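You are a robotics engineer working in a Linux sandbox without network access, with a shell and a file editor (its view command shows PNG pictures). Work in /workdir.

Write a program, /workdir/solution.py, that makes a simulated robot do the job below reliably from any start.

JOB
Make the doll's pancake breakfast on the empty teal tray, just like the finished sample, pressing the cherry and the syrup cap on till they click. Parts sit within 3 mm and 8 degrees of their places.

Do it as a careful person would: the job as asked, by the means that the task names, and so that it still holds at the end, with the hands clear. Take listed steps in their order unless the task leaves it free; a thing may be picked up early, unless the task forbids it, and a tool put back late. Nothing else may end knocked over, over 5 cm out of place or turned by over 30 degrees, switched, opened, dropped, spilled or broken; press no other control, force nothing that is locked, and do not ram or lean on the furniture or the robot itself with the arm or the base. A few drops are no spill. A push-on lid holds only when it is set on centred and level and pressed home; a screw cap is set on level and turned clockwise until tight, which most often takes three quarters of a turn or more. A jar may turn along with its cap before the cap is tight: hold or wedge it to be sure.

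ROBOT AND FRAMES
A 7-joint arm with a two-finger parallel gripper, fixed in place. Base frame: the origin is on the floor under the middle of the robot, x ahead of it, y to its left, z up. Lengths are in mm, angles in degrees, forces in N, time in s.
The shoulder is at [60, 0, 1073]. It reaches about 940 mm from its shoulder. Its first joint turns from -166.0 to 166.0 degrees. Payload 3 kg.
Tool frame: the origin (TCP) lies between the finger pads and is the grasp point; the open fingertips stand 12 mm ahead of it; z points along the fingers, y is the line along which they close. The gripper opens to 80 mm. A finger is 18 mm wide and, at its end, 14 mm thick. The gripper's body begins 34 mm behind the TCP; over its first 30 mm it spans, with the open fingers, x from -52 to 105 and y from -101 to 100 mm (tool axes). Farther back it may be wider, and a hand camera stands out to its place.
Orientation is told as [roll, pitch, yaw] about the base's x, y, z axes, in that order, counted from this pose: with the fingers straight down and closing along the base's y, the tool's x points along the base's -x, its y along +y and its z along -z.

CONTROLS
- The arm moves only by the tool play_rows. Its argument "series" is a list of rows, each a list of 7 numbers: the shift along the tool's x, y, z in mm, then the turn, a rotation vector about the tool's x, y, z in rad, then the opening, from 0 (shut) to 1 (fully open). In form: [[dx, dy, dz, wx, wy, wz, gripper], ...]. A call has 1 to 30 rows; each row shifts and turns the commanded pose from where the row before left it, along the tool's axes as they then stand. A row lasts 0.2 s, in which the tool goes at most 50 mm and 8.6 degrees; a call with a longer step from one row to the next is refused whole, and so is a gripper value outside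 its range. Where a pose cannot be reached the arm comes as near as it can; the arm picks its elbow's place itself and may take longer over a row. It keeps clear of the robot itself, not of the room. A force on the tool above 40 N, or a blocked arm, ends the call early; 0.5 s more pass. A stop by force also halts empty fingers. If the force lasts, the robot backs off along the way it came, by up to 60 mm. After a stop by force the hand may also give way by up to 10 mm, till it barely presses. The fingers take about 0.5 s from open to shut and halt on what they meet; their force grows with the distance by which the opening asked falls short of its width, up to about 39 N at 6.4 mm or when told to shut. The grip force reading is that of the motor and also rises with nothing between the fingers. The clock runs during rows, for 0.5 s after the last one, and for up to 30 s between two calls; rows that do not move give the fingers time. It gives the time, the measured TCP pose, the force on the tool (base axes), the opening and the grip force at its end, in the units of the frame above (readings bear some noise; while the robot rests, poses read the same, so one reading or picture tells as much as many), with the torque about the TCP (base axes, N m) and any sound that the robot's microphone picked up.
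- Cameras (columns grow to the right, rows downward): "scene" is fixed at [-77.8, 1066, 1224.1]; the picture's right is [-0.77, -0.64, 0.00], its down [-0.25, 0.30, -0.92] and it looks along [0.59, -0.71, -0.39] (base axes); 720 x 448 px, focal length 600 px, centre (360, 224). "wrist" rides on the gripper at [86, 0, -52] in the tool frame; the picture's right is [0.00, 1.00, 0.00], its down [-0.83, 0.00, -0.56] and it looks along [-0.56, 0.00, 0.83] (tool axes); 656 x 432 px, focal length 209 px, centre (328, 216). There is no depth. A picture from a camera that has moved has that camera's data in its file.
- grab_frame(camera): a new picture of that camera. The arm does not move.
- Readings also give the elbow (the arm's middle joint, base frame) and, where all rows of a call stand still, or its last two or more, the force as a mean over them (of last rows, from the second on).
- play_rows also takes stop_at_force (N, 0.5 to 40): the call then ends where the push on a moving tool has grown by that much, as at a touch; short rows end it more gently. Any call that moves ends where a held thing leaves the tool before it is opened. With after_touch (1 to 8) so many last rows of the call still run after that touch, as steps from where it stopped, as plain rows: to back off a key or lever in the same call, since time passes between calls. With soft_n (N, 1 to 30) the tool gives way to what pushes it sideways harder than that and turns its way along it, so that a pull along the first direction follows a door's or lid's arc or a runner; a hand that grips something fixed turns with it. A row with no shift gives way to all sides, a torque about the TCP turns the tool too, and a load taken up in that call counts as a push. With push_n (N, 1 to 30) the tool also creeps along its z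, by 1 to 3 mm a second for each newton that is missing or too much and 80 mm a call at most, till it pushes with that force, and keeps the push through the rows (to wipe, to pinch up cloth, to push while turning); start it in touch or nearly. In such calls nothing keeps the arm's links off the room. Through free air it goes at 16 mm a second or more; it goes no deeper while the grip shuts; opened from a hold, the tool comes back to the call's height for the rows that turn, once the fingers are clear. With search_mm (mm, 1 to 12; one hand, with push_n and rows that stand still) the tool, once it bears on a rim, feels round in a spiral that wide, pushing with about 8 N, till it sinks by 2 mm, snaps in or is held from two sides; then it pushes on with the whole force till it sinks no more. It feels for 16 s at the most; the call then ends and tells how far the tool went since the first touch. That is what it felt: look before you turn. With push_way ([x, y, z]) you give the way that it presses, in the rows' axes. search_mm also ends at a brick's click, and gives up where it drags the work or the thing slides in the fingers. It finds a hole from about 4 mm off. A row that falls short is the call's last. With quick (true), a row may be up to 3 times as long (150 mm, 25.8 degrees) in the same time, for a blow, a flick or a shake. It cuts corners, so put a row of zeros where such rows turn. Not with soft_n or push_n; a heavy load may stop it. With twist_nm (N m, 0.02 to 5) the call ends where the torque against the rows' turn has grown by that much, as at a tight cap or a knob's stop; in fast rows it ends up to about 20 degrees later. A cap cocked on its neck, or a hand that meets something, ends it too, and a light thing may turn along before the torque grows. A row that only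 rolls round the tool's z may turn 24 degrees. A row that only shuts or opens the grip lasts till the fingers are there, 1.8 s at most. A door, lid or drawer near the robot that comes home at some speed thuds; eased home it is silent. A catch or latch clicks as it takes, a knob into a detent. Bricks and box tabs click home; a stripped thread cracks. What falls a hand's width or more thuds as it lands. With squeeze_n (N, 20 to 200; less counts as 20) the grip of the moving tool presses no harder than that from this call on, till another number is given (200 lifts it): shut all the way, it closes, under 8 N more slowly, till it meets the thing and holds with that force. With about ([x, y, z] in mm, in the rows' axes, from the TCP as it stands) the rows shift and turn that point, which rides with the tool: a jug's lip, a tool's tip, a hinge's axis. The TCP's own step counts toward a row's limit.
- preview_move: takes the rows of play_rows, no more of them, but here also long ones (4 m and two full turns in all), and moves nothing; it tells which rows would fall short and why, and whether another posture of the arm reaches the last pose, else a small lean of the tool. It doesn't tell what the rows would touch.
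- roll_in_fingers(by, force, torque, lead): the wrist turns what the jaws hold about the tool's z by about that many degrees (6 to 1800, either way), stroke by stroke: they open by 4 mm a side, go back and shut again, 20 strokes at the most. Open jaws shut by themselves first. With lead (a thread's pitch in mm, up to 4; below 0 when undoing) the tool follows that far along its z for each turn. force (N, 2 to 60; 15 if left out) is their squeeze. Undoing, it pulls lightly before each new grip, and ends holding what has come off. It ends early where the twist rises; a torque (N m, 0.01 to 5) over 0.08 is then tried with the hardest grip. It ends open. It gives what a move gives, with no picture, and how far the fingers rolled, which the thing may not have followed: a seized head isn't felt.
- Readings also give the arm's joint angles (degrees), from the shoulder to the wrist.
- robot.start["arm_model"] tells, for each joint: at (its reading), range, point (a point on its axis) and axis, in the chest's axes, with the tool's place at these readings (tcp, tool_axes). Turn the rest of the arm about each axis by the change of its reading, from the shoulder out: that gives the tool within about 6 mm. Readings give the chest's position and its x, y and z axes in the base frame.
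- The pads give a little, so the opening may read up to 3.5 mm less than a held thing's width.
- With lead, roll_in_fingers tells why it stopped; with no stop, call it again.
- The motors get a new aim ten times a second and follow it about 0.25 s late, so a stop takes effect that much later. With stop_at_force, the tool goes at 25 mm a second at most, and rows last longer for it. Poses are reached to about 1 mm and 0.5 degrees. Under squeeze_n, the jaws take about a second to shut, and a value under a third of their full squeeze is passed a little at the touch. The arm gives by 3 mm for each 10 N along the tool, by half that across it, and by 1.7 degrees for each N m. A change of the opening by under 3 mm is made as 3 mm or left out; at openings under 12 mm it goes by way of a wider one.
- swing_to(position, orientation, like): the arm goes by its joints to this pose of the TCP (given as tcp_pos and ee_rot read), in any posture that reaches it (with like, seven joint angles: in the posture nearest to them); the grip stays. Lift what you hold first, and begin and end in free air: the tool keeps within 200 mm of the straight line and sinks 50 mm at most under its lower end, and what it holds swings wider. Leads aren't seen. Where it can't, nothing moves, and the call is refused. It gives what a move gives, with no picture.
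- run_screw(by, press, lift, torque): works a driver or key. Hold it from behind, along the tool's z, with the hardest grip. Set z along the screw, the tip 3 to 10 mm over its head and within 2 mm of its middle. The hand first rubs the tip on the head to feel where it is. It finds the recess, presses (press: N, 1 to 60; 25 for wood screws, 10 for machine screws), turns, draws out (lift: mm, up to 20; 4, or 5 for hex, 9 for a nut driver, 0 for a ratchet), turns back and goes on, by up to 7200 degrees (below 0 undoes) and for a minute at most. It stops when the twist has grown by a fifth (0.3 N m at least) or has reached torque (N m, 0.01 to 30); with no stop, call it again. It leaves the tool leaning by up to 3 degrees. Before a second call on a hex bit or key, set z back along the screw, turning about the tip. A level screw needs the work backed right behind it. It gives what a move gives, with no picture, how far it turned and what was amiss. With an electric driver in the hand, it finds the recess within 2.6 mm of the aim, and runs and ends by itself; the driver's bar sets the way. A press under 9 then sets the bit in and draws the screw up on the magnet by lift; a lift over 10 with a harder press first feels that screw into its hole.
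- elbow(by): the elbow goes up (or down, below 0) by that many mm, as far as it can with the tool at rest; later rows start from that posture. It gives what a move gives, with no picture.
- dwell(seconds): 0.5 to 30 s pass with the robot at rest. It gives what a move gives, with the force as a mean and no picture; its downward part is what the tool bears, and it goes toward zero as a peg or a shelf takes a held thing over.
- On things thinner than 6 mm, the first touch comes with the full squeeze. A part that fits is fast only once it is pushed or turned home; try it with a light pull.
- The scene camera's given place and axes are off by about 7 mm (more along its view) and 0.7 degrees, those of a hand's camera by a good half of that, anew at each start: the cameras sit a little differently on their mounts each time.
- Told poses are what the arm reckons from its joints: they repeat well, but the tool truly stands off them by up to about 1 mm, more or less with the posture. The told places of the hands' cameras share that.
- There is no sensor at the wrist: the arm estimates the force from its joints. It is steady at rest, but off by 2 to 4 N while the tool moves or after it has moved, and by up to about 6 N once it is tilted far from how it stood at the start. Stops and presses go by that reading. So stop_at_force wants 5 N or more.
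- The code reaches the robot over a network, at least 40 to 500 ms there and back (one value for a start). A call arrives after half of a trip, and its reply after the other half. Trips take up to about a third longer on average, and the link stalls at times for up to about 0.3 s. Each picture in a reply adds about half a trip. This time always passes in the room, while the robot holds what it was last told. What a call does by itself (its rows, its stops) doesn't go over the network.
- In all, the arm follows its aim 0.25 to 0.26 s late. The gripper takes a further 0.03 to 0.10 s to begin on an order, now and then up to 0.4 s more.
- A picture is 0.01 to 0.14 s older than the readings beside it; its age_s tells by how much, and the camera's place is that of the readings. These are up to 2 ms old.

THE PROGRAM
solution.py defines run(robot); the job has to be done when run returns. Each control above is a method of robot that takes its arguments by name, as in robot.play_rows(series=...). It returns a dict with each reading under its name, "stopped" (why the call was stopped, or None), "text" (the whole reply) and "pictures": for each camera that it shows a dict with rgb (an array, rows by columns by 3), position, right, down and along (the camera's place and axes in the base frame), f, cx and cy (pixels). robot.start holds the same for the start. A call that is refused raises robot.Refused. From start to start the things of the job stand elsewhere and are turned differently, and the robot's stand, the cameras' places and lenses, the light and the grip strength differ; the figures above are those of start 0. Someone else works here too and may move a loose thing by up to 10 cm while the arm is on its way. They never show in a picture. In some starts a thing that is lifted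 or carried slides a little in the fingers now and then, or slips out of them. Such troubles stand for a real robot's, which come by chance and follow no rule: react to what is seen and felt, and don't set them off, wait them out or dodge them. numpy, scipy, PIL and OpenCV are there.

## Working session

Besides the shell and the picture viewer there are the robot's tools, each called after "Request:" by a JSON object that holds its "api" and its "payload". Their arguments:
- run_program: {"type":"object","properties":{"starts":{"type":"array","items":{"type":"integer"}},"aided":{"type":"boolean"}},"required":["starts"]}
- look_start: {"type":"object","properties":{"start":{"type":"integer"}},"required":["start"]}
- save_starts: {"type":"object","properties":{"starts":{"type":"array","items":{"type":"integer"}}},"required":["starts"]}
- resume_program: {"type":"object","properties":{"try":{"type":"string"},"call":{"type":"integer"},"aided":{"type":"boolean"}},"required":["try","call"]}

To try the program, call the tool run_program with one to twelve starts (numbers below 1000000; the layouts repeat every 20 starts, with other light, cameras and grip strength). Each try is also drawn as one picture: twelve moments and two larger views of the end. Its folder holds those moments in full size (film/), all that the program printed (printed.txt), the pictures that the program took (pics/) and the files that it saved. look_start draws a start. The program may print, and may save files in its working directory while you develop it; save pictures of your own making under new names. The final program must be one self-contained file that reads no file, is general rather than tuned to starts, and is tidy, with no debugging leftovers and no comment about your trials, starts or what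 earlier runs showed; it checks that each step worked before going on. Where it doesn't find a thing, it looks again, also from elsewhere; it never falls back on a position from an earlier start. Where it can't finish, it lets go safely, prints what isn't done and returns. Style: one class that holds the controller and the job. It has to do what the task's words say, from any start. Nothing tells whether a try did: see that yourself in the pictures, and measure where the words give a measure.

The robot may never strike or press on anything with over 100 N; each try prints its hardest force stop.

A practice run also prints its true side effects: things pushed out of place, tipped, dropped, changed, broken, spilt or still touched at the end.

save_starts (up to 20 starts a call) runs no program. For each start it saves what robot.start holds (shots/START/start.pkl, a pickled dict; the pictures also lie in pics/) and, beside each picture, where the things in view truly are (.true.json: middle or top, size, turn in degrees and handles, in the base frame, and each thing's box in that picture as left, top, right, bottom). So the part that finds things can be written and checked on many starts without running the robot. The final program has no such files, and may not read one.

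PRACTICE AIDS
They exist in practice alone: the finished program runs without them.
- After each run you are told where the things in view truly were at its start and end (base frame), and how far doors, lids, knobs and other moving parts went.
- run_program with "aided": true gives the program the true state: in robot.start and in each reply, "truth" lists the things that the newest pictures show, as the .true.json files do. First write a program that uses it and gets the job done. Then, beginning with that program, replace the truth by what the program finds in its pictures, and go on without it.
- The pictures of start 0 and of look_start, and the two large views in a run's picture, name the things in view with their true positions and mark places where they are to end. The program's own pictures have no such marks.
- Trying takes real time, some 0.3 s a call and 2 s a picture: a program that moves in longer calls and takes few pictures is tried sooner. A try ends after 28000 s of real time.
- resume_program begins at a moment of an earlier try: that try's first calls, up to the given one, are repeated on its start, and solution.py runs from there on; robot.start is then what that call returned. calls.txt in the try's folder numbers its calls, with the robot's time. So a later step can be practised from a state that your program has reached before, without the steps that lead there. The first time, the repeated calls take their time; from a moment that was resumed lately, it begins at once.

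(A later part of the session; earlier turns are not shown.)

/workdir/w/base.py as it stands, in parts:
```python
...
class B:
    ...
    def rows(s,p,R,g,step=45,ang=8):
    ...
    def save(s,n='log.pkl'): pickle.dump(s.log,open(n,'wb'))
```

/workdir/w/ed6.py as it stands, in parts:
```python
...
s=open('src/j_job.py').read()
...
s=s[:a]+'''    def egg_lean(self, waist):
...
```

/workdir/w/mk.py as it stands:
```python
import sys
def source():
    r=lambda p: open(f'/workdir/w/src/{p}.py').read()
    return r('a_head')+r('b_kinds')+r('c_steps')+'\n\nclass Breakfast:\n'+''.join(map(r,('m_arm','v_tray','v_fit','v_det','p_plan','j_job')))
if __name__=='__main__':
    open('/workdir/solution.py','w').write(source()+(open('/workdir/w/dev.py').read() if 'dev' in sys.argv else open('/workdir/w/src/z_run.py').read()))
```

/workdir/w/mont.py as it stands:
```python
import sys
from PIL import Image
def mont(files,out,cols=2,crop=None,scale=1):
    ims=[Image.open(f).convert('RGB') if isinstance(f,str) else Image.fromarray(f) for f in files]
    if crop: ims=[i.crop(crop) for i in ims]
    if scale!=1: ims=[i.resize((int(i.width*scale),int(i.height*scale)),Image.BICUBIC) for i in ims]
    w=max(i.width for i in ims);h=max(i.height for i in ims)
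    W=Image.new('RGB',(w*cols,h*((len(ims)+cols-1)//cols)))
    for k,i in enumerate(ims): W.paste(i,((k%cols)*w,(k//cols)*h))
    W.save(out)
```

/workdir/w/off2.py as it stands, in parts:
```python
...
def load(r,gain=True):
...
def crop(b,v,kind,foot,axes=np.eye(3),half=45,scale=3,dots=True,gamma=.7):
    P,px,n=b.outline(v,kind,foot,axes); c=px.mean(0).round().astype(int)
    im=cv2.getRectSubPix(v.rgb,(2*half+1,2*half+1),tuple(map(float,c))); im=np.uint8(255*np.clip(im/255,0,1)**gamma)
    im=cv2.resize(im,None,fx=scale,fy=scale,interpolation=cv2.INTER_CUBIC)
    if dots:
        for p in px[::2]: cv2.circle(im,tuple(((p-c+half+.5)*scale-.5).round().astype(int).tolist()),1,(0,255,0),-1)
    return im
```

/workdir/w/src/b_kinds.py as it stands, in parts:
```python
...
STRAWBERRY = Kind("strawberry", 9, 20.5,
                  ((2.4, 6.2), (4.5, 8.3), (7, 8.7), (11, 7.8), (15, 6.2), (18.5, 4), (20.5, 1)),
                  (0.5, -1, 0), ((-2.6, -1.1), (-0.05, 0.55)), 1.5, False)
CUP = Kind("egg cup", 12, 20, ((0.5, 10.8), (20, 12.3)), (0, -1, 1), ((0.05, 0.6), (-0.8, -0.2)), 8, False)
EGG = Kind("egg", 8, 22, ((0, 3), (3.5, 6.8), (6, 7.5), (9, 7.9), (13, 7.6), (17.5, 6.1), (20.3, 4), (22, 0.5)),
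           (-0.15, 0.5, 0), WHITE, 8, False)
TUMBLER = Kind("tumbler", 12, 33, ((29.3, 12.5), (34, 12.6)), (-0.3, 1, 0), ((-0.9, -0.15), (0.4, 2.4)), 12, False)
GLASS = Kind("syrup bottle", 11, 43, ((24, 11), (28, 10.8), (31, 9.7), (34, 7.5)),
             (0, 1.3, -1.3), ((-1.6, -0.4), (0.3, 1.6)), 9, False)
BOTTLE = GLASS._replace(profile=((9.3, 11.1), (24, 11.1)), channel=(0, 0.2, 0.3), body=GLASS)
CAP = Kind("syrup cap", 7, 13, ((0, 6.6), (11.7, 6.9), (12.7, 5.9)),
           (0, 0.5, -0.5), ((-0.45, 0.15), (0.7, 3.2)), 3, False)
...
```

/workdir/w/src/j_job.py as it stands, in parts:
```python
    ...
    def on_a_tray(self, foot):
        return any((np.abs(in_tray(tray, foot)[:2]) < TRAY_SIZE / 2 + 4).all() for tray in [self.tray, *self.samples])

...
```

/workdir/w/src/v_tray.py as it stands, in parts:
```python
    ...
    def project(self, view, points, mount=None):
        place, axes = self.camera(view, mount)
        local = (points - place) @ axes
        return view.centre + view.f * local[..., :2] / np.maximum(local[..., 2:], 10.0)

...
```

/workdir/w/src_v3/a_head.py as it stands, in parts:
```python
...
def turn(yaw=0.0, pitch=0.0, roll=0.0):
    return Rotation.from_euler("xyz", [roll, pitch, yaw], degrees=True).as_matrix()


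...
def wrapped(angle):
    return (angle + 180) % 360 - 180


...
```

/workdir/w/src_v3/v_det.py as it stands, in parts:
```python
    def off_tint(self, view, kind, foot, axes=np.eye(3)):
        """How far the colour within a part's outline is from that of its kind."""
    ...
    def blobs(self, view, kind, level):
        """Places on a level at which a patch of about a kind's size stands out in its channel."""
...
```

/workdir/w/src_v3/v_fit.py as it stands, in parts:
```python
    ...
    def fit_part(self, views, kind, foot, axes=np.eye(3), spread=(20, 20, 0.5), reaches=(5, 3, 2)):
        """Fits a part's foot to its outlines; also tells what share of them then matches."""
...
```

Request:
{"api": "resume_program", "payload": {"try": "023_start2084", "call": 192, "aided": true}}

```text
start 2084: the program ran to its end; ended at 1100 s after 312 calls; force stops 0; side effects: none; picture: runs/034_start2084/film.png
truly, at the start (base frame, mm): doll breakfast tray middle [382.0, 439.0, 799.0], turned -45.0 degrees; large foam pancake middle [300.0, 583.0, 764.0], turned -30.0 degrees; large foam pancake middle [619.0, 46.0, 764.0], turned 35.0 degrees; medium foam pancake middle [377.0, 229.0, 764.0], turned 138.0 degrees; medium foam pancake middle [213.0, 505.0, 764.0], turned 54.0 degrees; small foam pancake middle [517.0, 331.0, 764.0], turned -69.0 degrees; small foam pancake middle [446.0, 172.0, 764.0], turned 36.0 degrees; foam cream swirl middle [198.0, 384.0, 765.0], turned -79.0 degrees; toy strawberry middle [453.0, 271.0, 770.0], turned -35.0 degrees; toy strawberry middle [273.0, 309.0, 770.0], turned 145.0 degrees; toy strawberry middle [253.0, 409.0, 770.0], turned 52.0 degrees; doll egg cup middle [650.0, 258.0, 770.0],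 turned -177.0 degrees; toy egg middle [683.0, 182.0, 771.0], turned 34.0 degrees; toy juice tumbler middle [547.0, 203.0, 776.0], turned 3.0 degrees; toy syrup bottle middle [678.0, 92.0, 781.0], turned -76.0 degrees; toy cherry middle [145.0, 482.0, 768.0], turned -87.0 degrees
truly, at the end (base frame, mm): doll breakfast tray middle [381.0, 440.0, 799.0], turned -45.0 degrees; large foam pancake middle [300.0, 583.0, 764.0], turned -30.0 degrees; large foam pancake middle [619.0, 46.0, 764.0], turned 35.0 degrees; medium foam pancake middle [371.0, 240.0, 764.0], turned -100.0 degrees; medium foam pancake middle [213.0, 505.0, 764.0], turned 54.0 degrees; small foam pancake middle [517.0, 331.0, 764.0], turned -69.0 degrees; small foam pancake middle [465.0, 152.0, 764.0], turned 102.0 degrees; foam cream swirl middle [201.0, 406.0, 765.0], turned -80.0 degrees; toy strawberry middle [360.0, 400.0, 781.0], turned 115.0 degrees; toy strawberry middle [273.0, 285.0, 767.0], turned -178.0 degrees; toy strawberry middle [520.0, 212.0, 767.0], turned -2.0 degrees; doll egg cup middle [711.0, 242.0, 770.0], turned -24.0 degrees; toy egg middle [659.0, 189.0, 767.0], turned -70.0 degrees; toy juice tumbler middle [683.0, 118.0, 772.0], turned -162.0 degrees; toy syrup bottle middle [481.0, 260.0, 771.0], turned 72.0 degrees; toy cherry middle [123.0, 468.0, 768.0], turned 139.0 degrees
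toy egg drop [-25.   9.  11.] 0
  lay [ 1. -2.  7.] 95
doll egg cup drop [37. -8. 10.] 0
  lay [ 24. -18.  10.] 0
toy strawberry drop [-25.   4.  10.] 0
  lay [-2.  5.  7.] 109
toy strawberry drop [  1. -30.  10.] 0
  lay [-1.  6.  7.] 109
toy juice tumbler drop [-17.  21.  16.] 0
  lay [10.  5. 12.] 88
toy syrup bottle drop [31. -3. 21.] 0
  lay [-3.  2. 11.] 90
toy cherry drop [-22.  -9.   8.] 0
  lay [5. 7. 8.] 78
foam cream swirl drop [ 1. 22.  5.] 0
small foam pancake drop [19. -8.  4.] 0
medium foam pancake drop [11. 11.  4.] 0
57 [('large pancake', [300.0, 583.0, 760.0], np.float64(1.0)), ('large pancake', [618.0, 45.0, 760.0], np.float64(1.0)), ('small pancake', [464.0, 152.0, 760.0], np.float64(1.0)), ('medium pancake', [213.0, 505.0, 760.0], np.float64(0.98)), ('cream', [201.0, 406.0, 760.0], np.float64(0.91)), ('egg cup', [711.0, 242.0, 760.0], np.float64(0.9)), ('small pancake', [517.0, 331.0, 760.0], np.float64(0.89)), ('syrup cap', [310.0, 288.0, 760.0], np.float64(0.84)), ('cherry', [124.0, 468.0, 760.0], np.float64(0.78)), ('medium pancake', [371.0, 240.0, 760.0], np.float64(0.78))]
```

```bash
cd /workdir/w; cat > u20.py <<'EOF'
from off2 import *
b,V,d=load('034_start2084'); rows=[]
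for name,n,t in d['notes'][:7]:
    if 'cup' in name: continue
    p=np.array(t['centre'],float); ims=[]
    print(name,n,t)
    for i in range(n,n+4):
        v=V(i); c=b.project(v,p)
        im=cv2.getRectSubPix(v.rgb,(75,75),tuple(map(float,c))); ims.append(cv2.resize(np.uint8(255*np.clip(im/255,0,1)**.8),None,fx=2.4,fy=2.4,interpolation=cv2.INTER_CUBIC))
    rows.append(np.hstack(ims))
Image.fromarray(np.hstack([np.vstack(rows[:3]),np.vstack(rows[3:])])).save('a.png')
EOF
python u20.py
```

```text
toy egg 2 {'name': 'toy egg', 'centre': [659.0, 189.0, 767.0], 'size': [16.0, 16.0, 22.0], 'yaw': -70.0, 'tilt': 95, 'foot_top_z': [757.0, 778.0]}
toy strawberry 14 {'name': 'toy strawberry', 'centre': [520.0, 212.0, 767.0], 'size': [18.0, 18.0, 20.0], 'yaw': -2.0, 'tilt': 109, 'foot_top_z': [753.0, 782.0]}
toy strawberry 20 {'name': 'toy strawberry', 'centre': [273.0, 285.0, 767.0], 'size': [18.0, 18.0, 20.0], 'yaw': -178.0, 'tilt': 109, 'foot_top_z': [753.0, 782.0]}
toy juice tumbler 26 {'name': 'toy juice tumbler', 'centre': [683.0, 118.0, 772.0], 'size': [24.0, 24.0, 33.0], 'yaw': -162.0, 'tilt': 88, 'foot_top_z': [754.0, 789.0]}
toy syrup bottle 32 {'name': 'toy syrup bottle', 'centre': [481.0, 260.0, 771.0], 'size': [22.0, 22.0, 43.0], 'yaw': 72.0, 'tilt': 90, 'foot_top_z': [757.0, 786.0]}
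toy cherry 38 {'name': 'toy cherry', 'centre': [123.0, 468.0, 768.0], 'size': [18.0, 18.0, 16.0], 'yaw': 139.0, 'tilt': 78, 'foot_top_z': [755.0, 781.0]}
```

View /workdir/w/a.png

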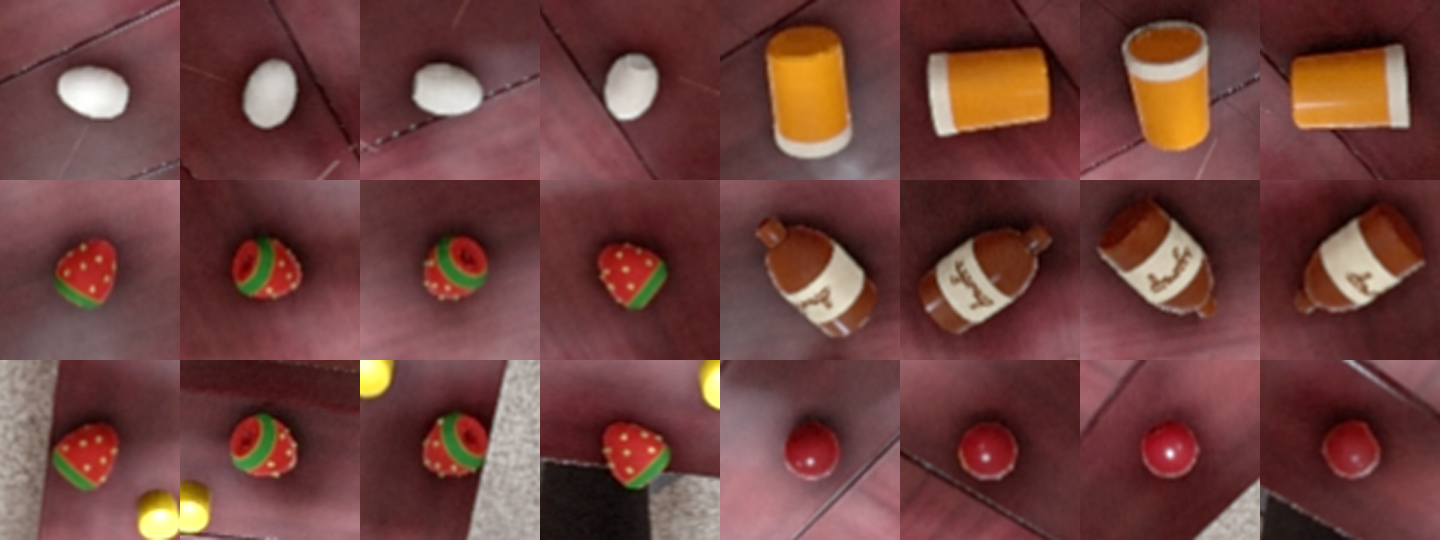

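```bash
cd /workdir/w; cat > u21.py <<'EOF'
from off2 import *
Fallen = namedtuple("Fallen","lean waist shape")
FALLEN = {
 EGG: Fallen(95, 9, EGG),
 STRAWBERRY: Fallen(109, 8, STRAWBERRY._replace(profile=((0,6.3),(2.5,8),(5,8.8),(8,8.7),(12,7.6),(15.5,6),(18.5,4),(20.5,1.5)))),
 TUMBLER: Fallen(88, 16, TUMBLER._replace(profile=((0,10.8),(33.5,12.4)))),
 BOTTLE: Fallen(90, 17, GLASS._replace(profile=((0,11),(28,11),(31,9.7),(43,4.2)),channel=(0,.2,.3),tint=((-0.35,0.05),(0.1,0.5)))),
 CUP: Fallen(86,10,CUP), CAP: Fallen(90,7,CAP)}
def posture(b,views,f,waist,reaches=(8,5,3,2)):
    out=[]
    for bearing in range(0,360,15):
        axes=turn(bearing,f.lean)
        foot,share=b.fit_part(views,f.shape._replace(channel=None),waist-f.waist*axes[:,2],axes,(8,8,1),reaches)
        out.append((round(float(share),2),bearing,foot+f.waist*axes[:,2]))
    return sorted(out,key=lambda o:-o[0])
def suspects(b,views,f):
    r=min(f.shape.radius,9); ball=f.shape._replace(profile=((f.shape.radius,r),),body=None)
    spots=np.array([foot for v in views for foot in b.blobs(v,ball,b.tray[2]) if b.off_tint(v,ball,foot)<0.1 and not b.on_a_tray(foot)]).reshape(-1,3)
    out=[]
    while len(spots):
        close=np.linalg.norm(spots-spots[:,None],axis=2)<9; k=close.sum(1).argmax()
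        if close[k].sum()<2: break
        out.append((int(close[k].sum()),spots[close[k]].mean(0).round(1).tolist())); spots=spots[np.linalg.norm(spots-spots[k],axis=1)>20]
    return out
if __name__=='__main__':
    b,V,d=load('034_start2084'); K={'toy egg':EGG,'toy strawberry':STRAWBERRY,'toy juice tumbler':TUMBLER,'toy syrup bottle':BOTTLE}; ims=[]
    for name,n,t in d['notes']:
        if name not in K: continue
        f=FALLEN[K[name]]; vs=[V(i) for i in range(n,n+4)]; t0=time.time()
        o=posture(b,vs,f,np.r_[t['centre'][:2],760+f.shape.radius]+[3,-2,0])
        print(name,t['centre'],f'{time.time()-t0:.1f}s',[x[:2] for x in o[:4]],o[0][2],'opp',[x[:2] for x in o if abs(wrapped(x[1]-o[0][1]))>100][0])
        ax=turn(o[0][1],f.lean); ims.append(np.hstack([crop(b,v,f.shape,o[0][2]-f.waist*ax[:,2],ax,half=30,scale=3) for v in vs]))
    ims.append(ims[0]*0)
    Image.fromarray(np.hstack([np.vstack(ims[:3]),np.vstack(ims[3:])])).save('a.png')
    vs=[V(i) for i in range(57,67)]
    for k,f in FALLEN.items(): print(k.name,suspects(b,vs,f))
    b,V,d=load('031_start3159'); vs=[V(i) for i in range(46,56)]
    for k,f in FALLEN.items(): print(k.name,suspects(b,vs,f))
EOF
python u21.py
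```

```text
toy egg [659.0, 189.0, 767.0] 1.1s [(0.97, 180), (0.83, 0), (0.79, 195), (0.64, 15)] [661.6  189.2  767.93] opp (0.83, 0)
toy strawberry [520.0, 212.0, 767.0] 1.2s [(0.57, 75), (0.56, 90), (0.49, 210), (0.48, 60)] [519.   210.65 768.93] opp (0.49, 210)
toy strawberry [273.0, 285.0, 767.0] 1.2s [(0.58, 90), (0.55, 105), (0.49, 300), (0.49, 330)] [273.08 282.69 768.51] opp (0.49, 300)
toy juice tumbler [683.0, 118.0, 772.0] 1.1s [(0.89, 285), (0.44, 105), (0.36, 120), (0.32, 300)] [682.73 118.24 771.82] opp (0.44, 105)
toy syrup bottle [481.0, 260.0, 771.0] 1.0s [(0.4, 165), (0.38, 345), (0.26, 135), (0.24, 150)] [485.5  258.87 770.99] opp (0.38, 345)
egg [(5, [663.6, 188.8, 759.6]), (4, [196.2, 412.4, 759.6]), (4, [121.9, 611.2, 759.6]), (4, [80.9, 651.7, 759.6]), (4, [489.7, 262.6, 759.6]), (2, [103.7, 627.3, 759.6]), (2, [346.2, 663.0, 759.6]), (2, [479.6, 486.4, 759.6]), (2, [728.8, 257.5, 759.6]), (2, [387.8, 632.2, 759.6]), (2, [484.7, 373.8, 759.6])]
strawberry [(5, [518.7, 215.9, 759.6])]
tumbler [(4, [392.9, 643.7, 759.6]), (4, [364.4, 684.2, 759.6]), (4, [734.4, 381.0, 759.6]), (3, [202.4, 508.2, 759.6]), (3, [518.8, 207.1, 759.6]), (2, [357.7, 666.3, 759.6]), (2, [271.6, 281.2, 759.6]), (2, [367.2, 227.3, 759.6]), (2, [373.2, 251.3, 759.6]), (2, [681.8, 123.3, 759.6]), (2, [756.8, 398.3, 759.6]), (2, [784.8, 426.3, 759.6]), (2, [813.8, 455.3, 759.6]), (2, [289.8, 594.2, 759.6])]
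syrup bottle [(6, [513.6, 337.8, 759.6]), (5, [488.0, 259.7, 759.6]), (5, [390.7, 642.7, 759.6]), (4, [352.9, 668.7, 759.6]), (4, [735.9, 381.5, 759.6]), (3, [282.9, 589.2, 759.6]), (3, [202.8, 512.1, 759.6]), (3, [634.4, 47.1, 759.6]), (2, [303.8, 563.5, 759.6]), (2, [468.1, 161.5, 759.6]), (2, [601.0, 43.0, 759.6]), (2, [523.6, 320.3, 759.6]), (2, [755.8, 398.3, 759.6]), (2, [787.8, 428.3, 759.6]), (2, [813.8, 455.3, 759.6])]
egg cup [(5, [706.4, 246.0, 759.6]), (2, [177.2, 804.0, 759.6]), (2, [723.8, 232.0, 759.6]), (2, [237.2, 744.5, 759.6]), (2, [205.2, 776.5, 759.6])]
syrup cap [(3, [306.9, 288.8, 759.6]), (2, [686.6, 133.3, 759.6]), (2, [680.8, 103.3, 759.6])]
egg [(4, [171.6, 450.1, 760.0]), (4, [142.1, 479.1, 760.0]), (4, [525.9, 55.9, 760.0]), (2, [138.6, 313.8, 760.0]), (2, [339.5, 186.6, 760.0]), (2, [578.4, 345.4, 760.0]), (2, [867.1, 218.4, 760.0]), (2, [623.9, 428.3, 760.0]), (2, [420.5, 523.0, 760.0])]
strawberry [(7, [554.5, 126.3, 760.1]), (7, [646.8, 183.1, 760.1]), (4, [364.7, 238.3, 760.0]), (2, [24.0, 522.7, 760.0]), (2, [259.1, 362.7, 760.0]), (2, [693.5, 9.3, 760.0])]
tumbler [(6, [679.9, -1.1, 760.1]), (5, [466.3, 501.6, 760.0]), (5, [587.6, 319.1, 760.0]), (4, [425.6, 521.5, 760.0]), (3, [558.5, -28.1, 760.0]), (3, [686.5, 93.6, 760.0]), (2, [278.2, 327.5, 760.0]), (2, [272.2, 354.5, 760.0]), (2, [346.0, 416.4, 760.0]), (2, [592.5, 68.3, 760.0]), (2, [413.8, 145.2, 760.0]), (2, [808.1, 238.4, 760.0]), (2, [868.1, 295.4, 760.0])]
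syrup bottle [(5, [313.0, 419.0, 760.0]), (4, [423.6, 523.6, 760.0]), (3, [522.0, 60.4, 760.0]), (3, [598.5, 67.5, 760.0]), (3, [457.0, 498.1, 760.0]), (2, [573.4, -30.6, 760.0]), (2, [575.4, 341.4, 760.0]), (2, [810.1, 239.4, 760.0]), (2, [869.1, 297.4, 760.0]), (2, [664.0, 120.2, 760.0])]
egg cup [(4, [482.7, 23.3, 760.0]), (3, [308.8, 601.9, 760.0]), (3, [344.8, 637.3, 760.0]), (2, [276.0, 634.1, 760.0]), (2, [248.0, 663.1, 760.0])]
syrup cap [(8, [681.3, -2.2, 760.1]), (3, [575.7, 326.4, 760.0]), (2, [429.9, 127.5, 760.0]), (2, [567.5, -41.7, 760.0]), (2, [556.0, -21.9, 760.0])]
```

View /workdir/w/a.png

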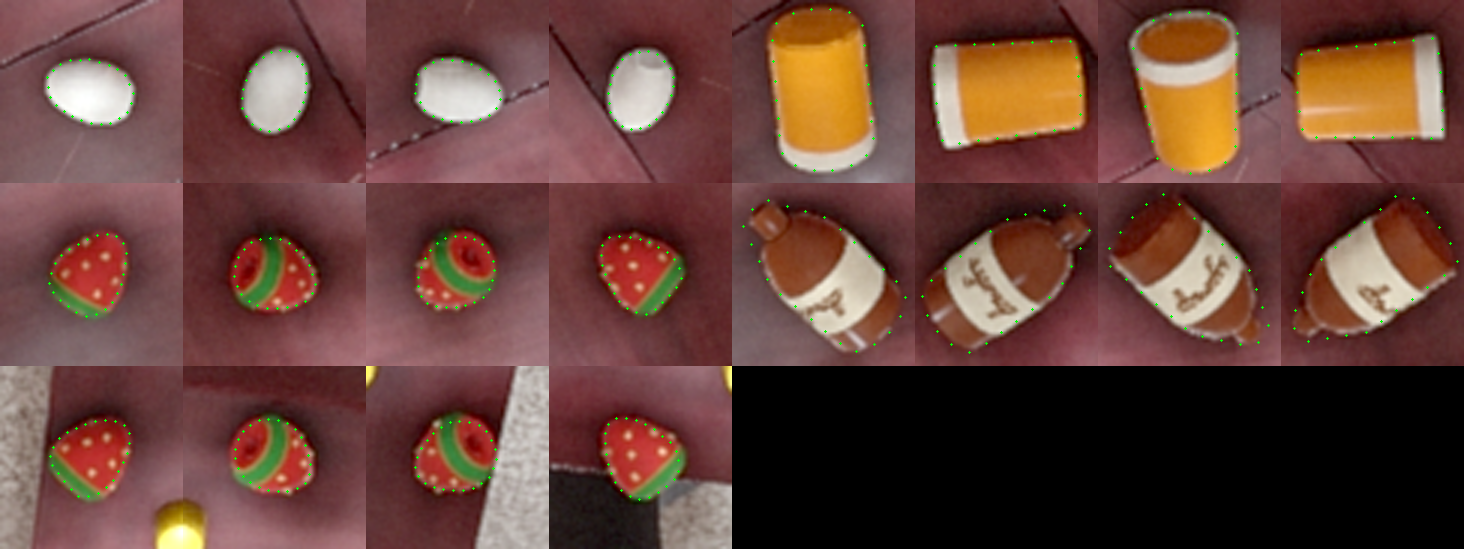

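```bash
cd /workdir/w; cat > u22.py <<'EOF'
from u21 import *
def posture(b,views,f,waist,ch,reaches=(6,4,2),step=6):
    out=[]
    for bearing in range(0,360,step):
        axes=turn(bearing,f.lean)
        foot,share=b.fit_part(views,f.shape._replace(channel=ch),waist-f.waist*axes[:,2],axes,(8,8,1),reaches)
        out.append((round(float(share),2),bearing,foot+f.waist*axes[:,2]))
    return sorted(out,key=lambda o:-o[0])
def show(tag,o): print(tag,[x[:2] for x in o[:3]],o[0][2],'opp',[x[:2] for x in o if abs(wrapped(x[1]-o[0][1]))>60][0])
if __name__=='__main__':
    b,V,d=load('034_start2084'); b2,V2,d2=load('029_start2084')
    S=FALLEN[STRAWBERRY]; B=FALLEN[BOTTLE]
    sets=[(b,[V(i) for i in range(14,18)],[519,210.6,768.7]),(b,[V(i) for i in range(20,24)],[273,282.7,768.7]),(b2,[V2(i) for i in range(20,24)],[563,222,768.7])]
    for bb,vs,w in sets:
        for tag,prof,ch in (('a',S.shape.profile,None),('b',((0,6.8),(2.5,8.4),(5,9),(8,8.9),(12,8),(15.5,6.4),(18.5,4.2),(20.3,1.8)),None),('c',STRAWBERRY.profile,STRAWBERRY.channel),('d',S.shape.profile[1:],STRAWBERRY.channel),('e',S.shape.profile,(0.5,0,-1)),('f',S.shape.profile,(0.3,0.3,-1))):
            show(tag,posture(bb,vs,S._replace(shape=S.shape._replace(profile=prof)),np.array(w)+[2,-1,0],ch,step=10))
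        print()
    vs=[V(i) for i in range(32,36)]
    for ch in (None,(0,1.3,-1.3),(0.3,0.6,-1)):
        show('bottle',posture(b,vs,B,np.array([487,259,771.]),ch))
EOF
python u22.py
```

```text
a [(0.59, 80), (0.56, 90), (0.54, 70)] [519.3  210.62 769.22] opp (0.49, 200)
b [(0.82, 80), (0.74, 90), (0.69, 70)] [519.3  210.52 768.76] opp (0.48, 200)
c [(0.48, 80), (0.46, 210), (0.45, 90)] [519.4  209.62 767.85] opp (0.46, 210)
d [(0.47, 80), (0.45, 90), (0.41, 210)] [519.38 209.48 767.96] opp (0.41, 210)
e [(0.57, 80), (0.51, 90), (0.49, 70)] [519.28 209.52 768.4 ] opp (0.4, 240)
f [(0.62, 80), (0.57, 70), (0.55, 90)] [519.24 209.3  768.44] opp (0.44, 250)

a [(0.57, 90), (0.56, 100), (0.53, 110)] [273.11 282.68 768.55] opp (0.49, 340)
b [(0.78, 100), (0.74, 90), (0.68, 110)] [273.58 282.66 768.49] opp (0.52, 210)
c [(0.47, 100), (0.44, 220), (0.43, 110)] [273.91 281.9  767.75] opp (0.44, 220)
d [(0.46, 90), (0.44, 100), (0.39, 250)] [273.36 281.45 767.81] opp (0.39, 250)
e [(0.56, 100), (0.55, 90), (0.48, 110)] [273.82 281.61 768.19] opp (0.4, 240)
f [(0.6, 100), (0.58, 90), (0.52, 80)] [273.88 281.38 768.3 ] opp (0.44, 230)

a [(0.56, 140), (0.54, 150), (0.49, 130)] [564.91 220.98 768.45] opp (0.47, 310)
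b [(0.78, 140), (0.68, 150), (0.67, 130)] [564.77 220.68 768.39] opp (0.48, 300)
c [(0.46, 130), (0.45, 140), (0.41, 150)] [564.89 220.2  768.  ] opp (0.36, 340)
d [(0.44, 140), (0.4, 150), (0.4, 340)] [565.31 220.23 768.12] opp (0.4, 340)
e [(0.58, 140), (0.49, 150), (0.48, 130)] [565.31 220.2  768.36] opp (0.43, 350)
f [(0.62, 140), (0.56, 130), (0.54, 150)] [565.34 220.08 768.14] opp (0.44, 210)

bottle [(0.47, 162), (0.38, 156), (0.35, 342)] [486.22 258.46 771.47] opp (0.35, 342)
bottle [(0.42, 162), (0.4, 156), (0.4, 168)] [486.08 258.3  769.79] opp (0.3, 336)
bottle [(0.41, 162), (0.4, 168), (0.38, 156)] [485.7  258.07 768.96] opp (0.36, 342)
```

```bash
cd /workdir/w; cat > u23.py <<'EOF'
from u22 import *
b,V,d=load('034_start2084'); b2,V2,d2=load('029_start2084')
def opt(sets,f,prof):
    prof=np.array(prof,float)
    def sc(p):
        k=f.shape._replace(profile=tuple(map(tuple,p)),channel=None); s=[]
        for bb,vs,w,be in sets:
            ax=turn(be,f.lean); s.append(bb.fit_part(vs,k,np.array(w)-f.waist*ax[:,2],ax,(8,8,1),(4,2))[1])
        return np.mean(s)
    best=sc(prof)
    for st in (0.6,0.3,0.3,0.2):
        for i in range(len(prof)):
            for j in (1,0):
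                if j==0 and i==0: continue
                for w in (st,-st):
                    p=prof.copy(); p[i,j]+=w*(2 if j==0 else 1); s=sc(p)
                    if s>best+0.004: best,prof=s,p
    print(round(best,2),prof.round(1).tolist()); return tuple(map(tuple,prof))
S=FALLEN[STRAWBERRY]; B=FALLEN[BOTTLE]; T=FALLEN[TUMBLER]
opt([(b,[V(i) for i in range(14,18)],[519.3,210.6,768.7],80),(b,[V(i) for i in range(20,24)],[273.5,282.7,768.5],97),(b2,[V2(i) for i in range(20,24)],[564.8,220.7,768.4],140)],S,((0,6.8),(2.5,8.4),(5,9),(8,8.9),(12,8),(15.5,6.4),(18.5,4.2),(20.3,1.8)))
vs=[V(i) for i in range(32,36)]
p=opt([(b,vs,[486.2,258.5,771.2],161)],B,((0,10.6),(9,11.1),(25,11.1),(29,10.4),(42,4)))
f=B._replace(shape=B.shape._replace(profile=p)); o=posture(b,vs,f,np.array([488,257,771.]),None); show('bottle',o)
ax=turn(o[0][1],f.lean); Image.fromarray(np.hstack([crop(b,v,f.shape,o[0][2]-f.waist*ax[:,2],ax,half=36,scale=4.5) for v in vs])).save('a.png')
vs=[V(i) for i in range(26,30)]; opt([(b,vs,[682.7,118.2,771.8],285)],T,T.shape.profile)
EOF
python u23.py
```

```text
0.88 [[0.0, 7.4], [2.5, 8.8], [6.2, 9.6], [8.0, 9.5], [12.0, 8.0], [15.5, 7.0], [18.5, 4.4], [20.7, 1.8]]
0.71 [[0.0, 11.2], [9.6, 11.7], [24.4, 11.4], [29.0, 9.8], [40.8, 3.4]]
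bottle [(0.69, 162), (0.47, 342), (0.44, 156)] [484.18 259.1  771.24] opp (0.47, 342)
0.96 [[0.0, 11.1], [34.1, 12.7]]
```

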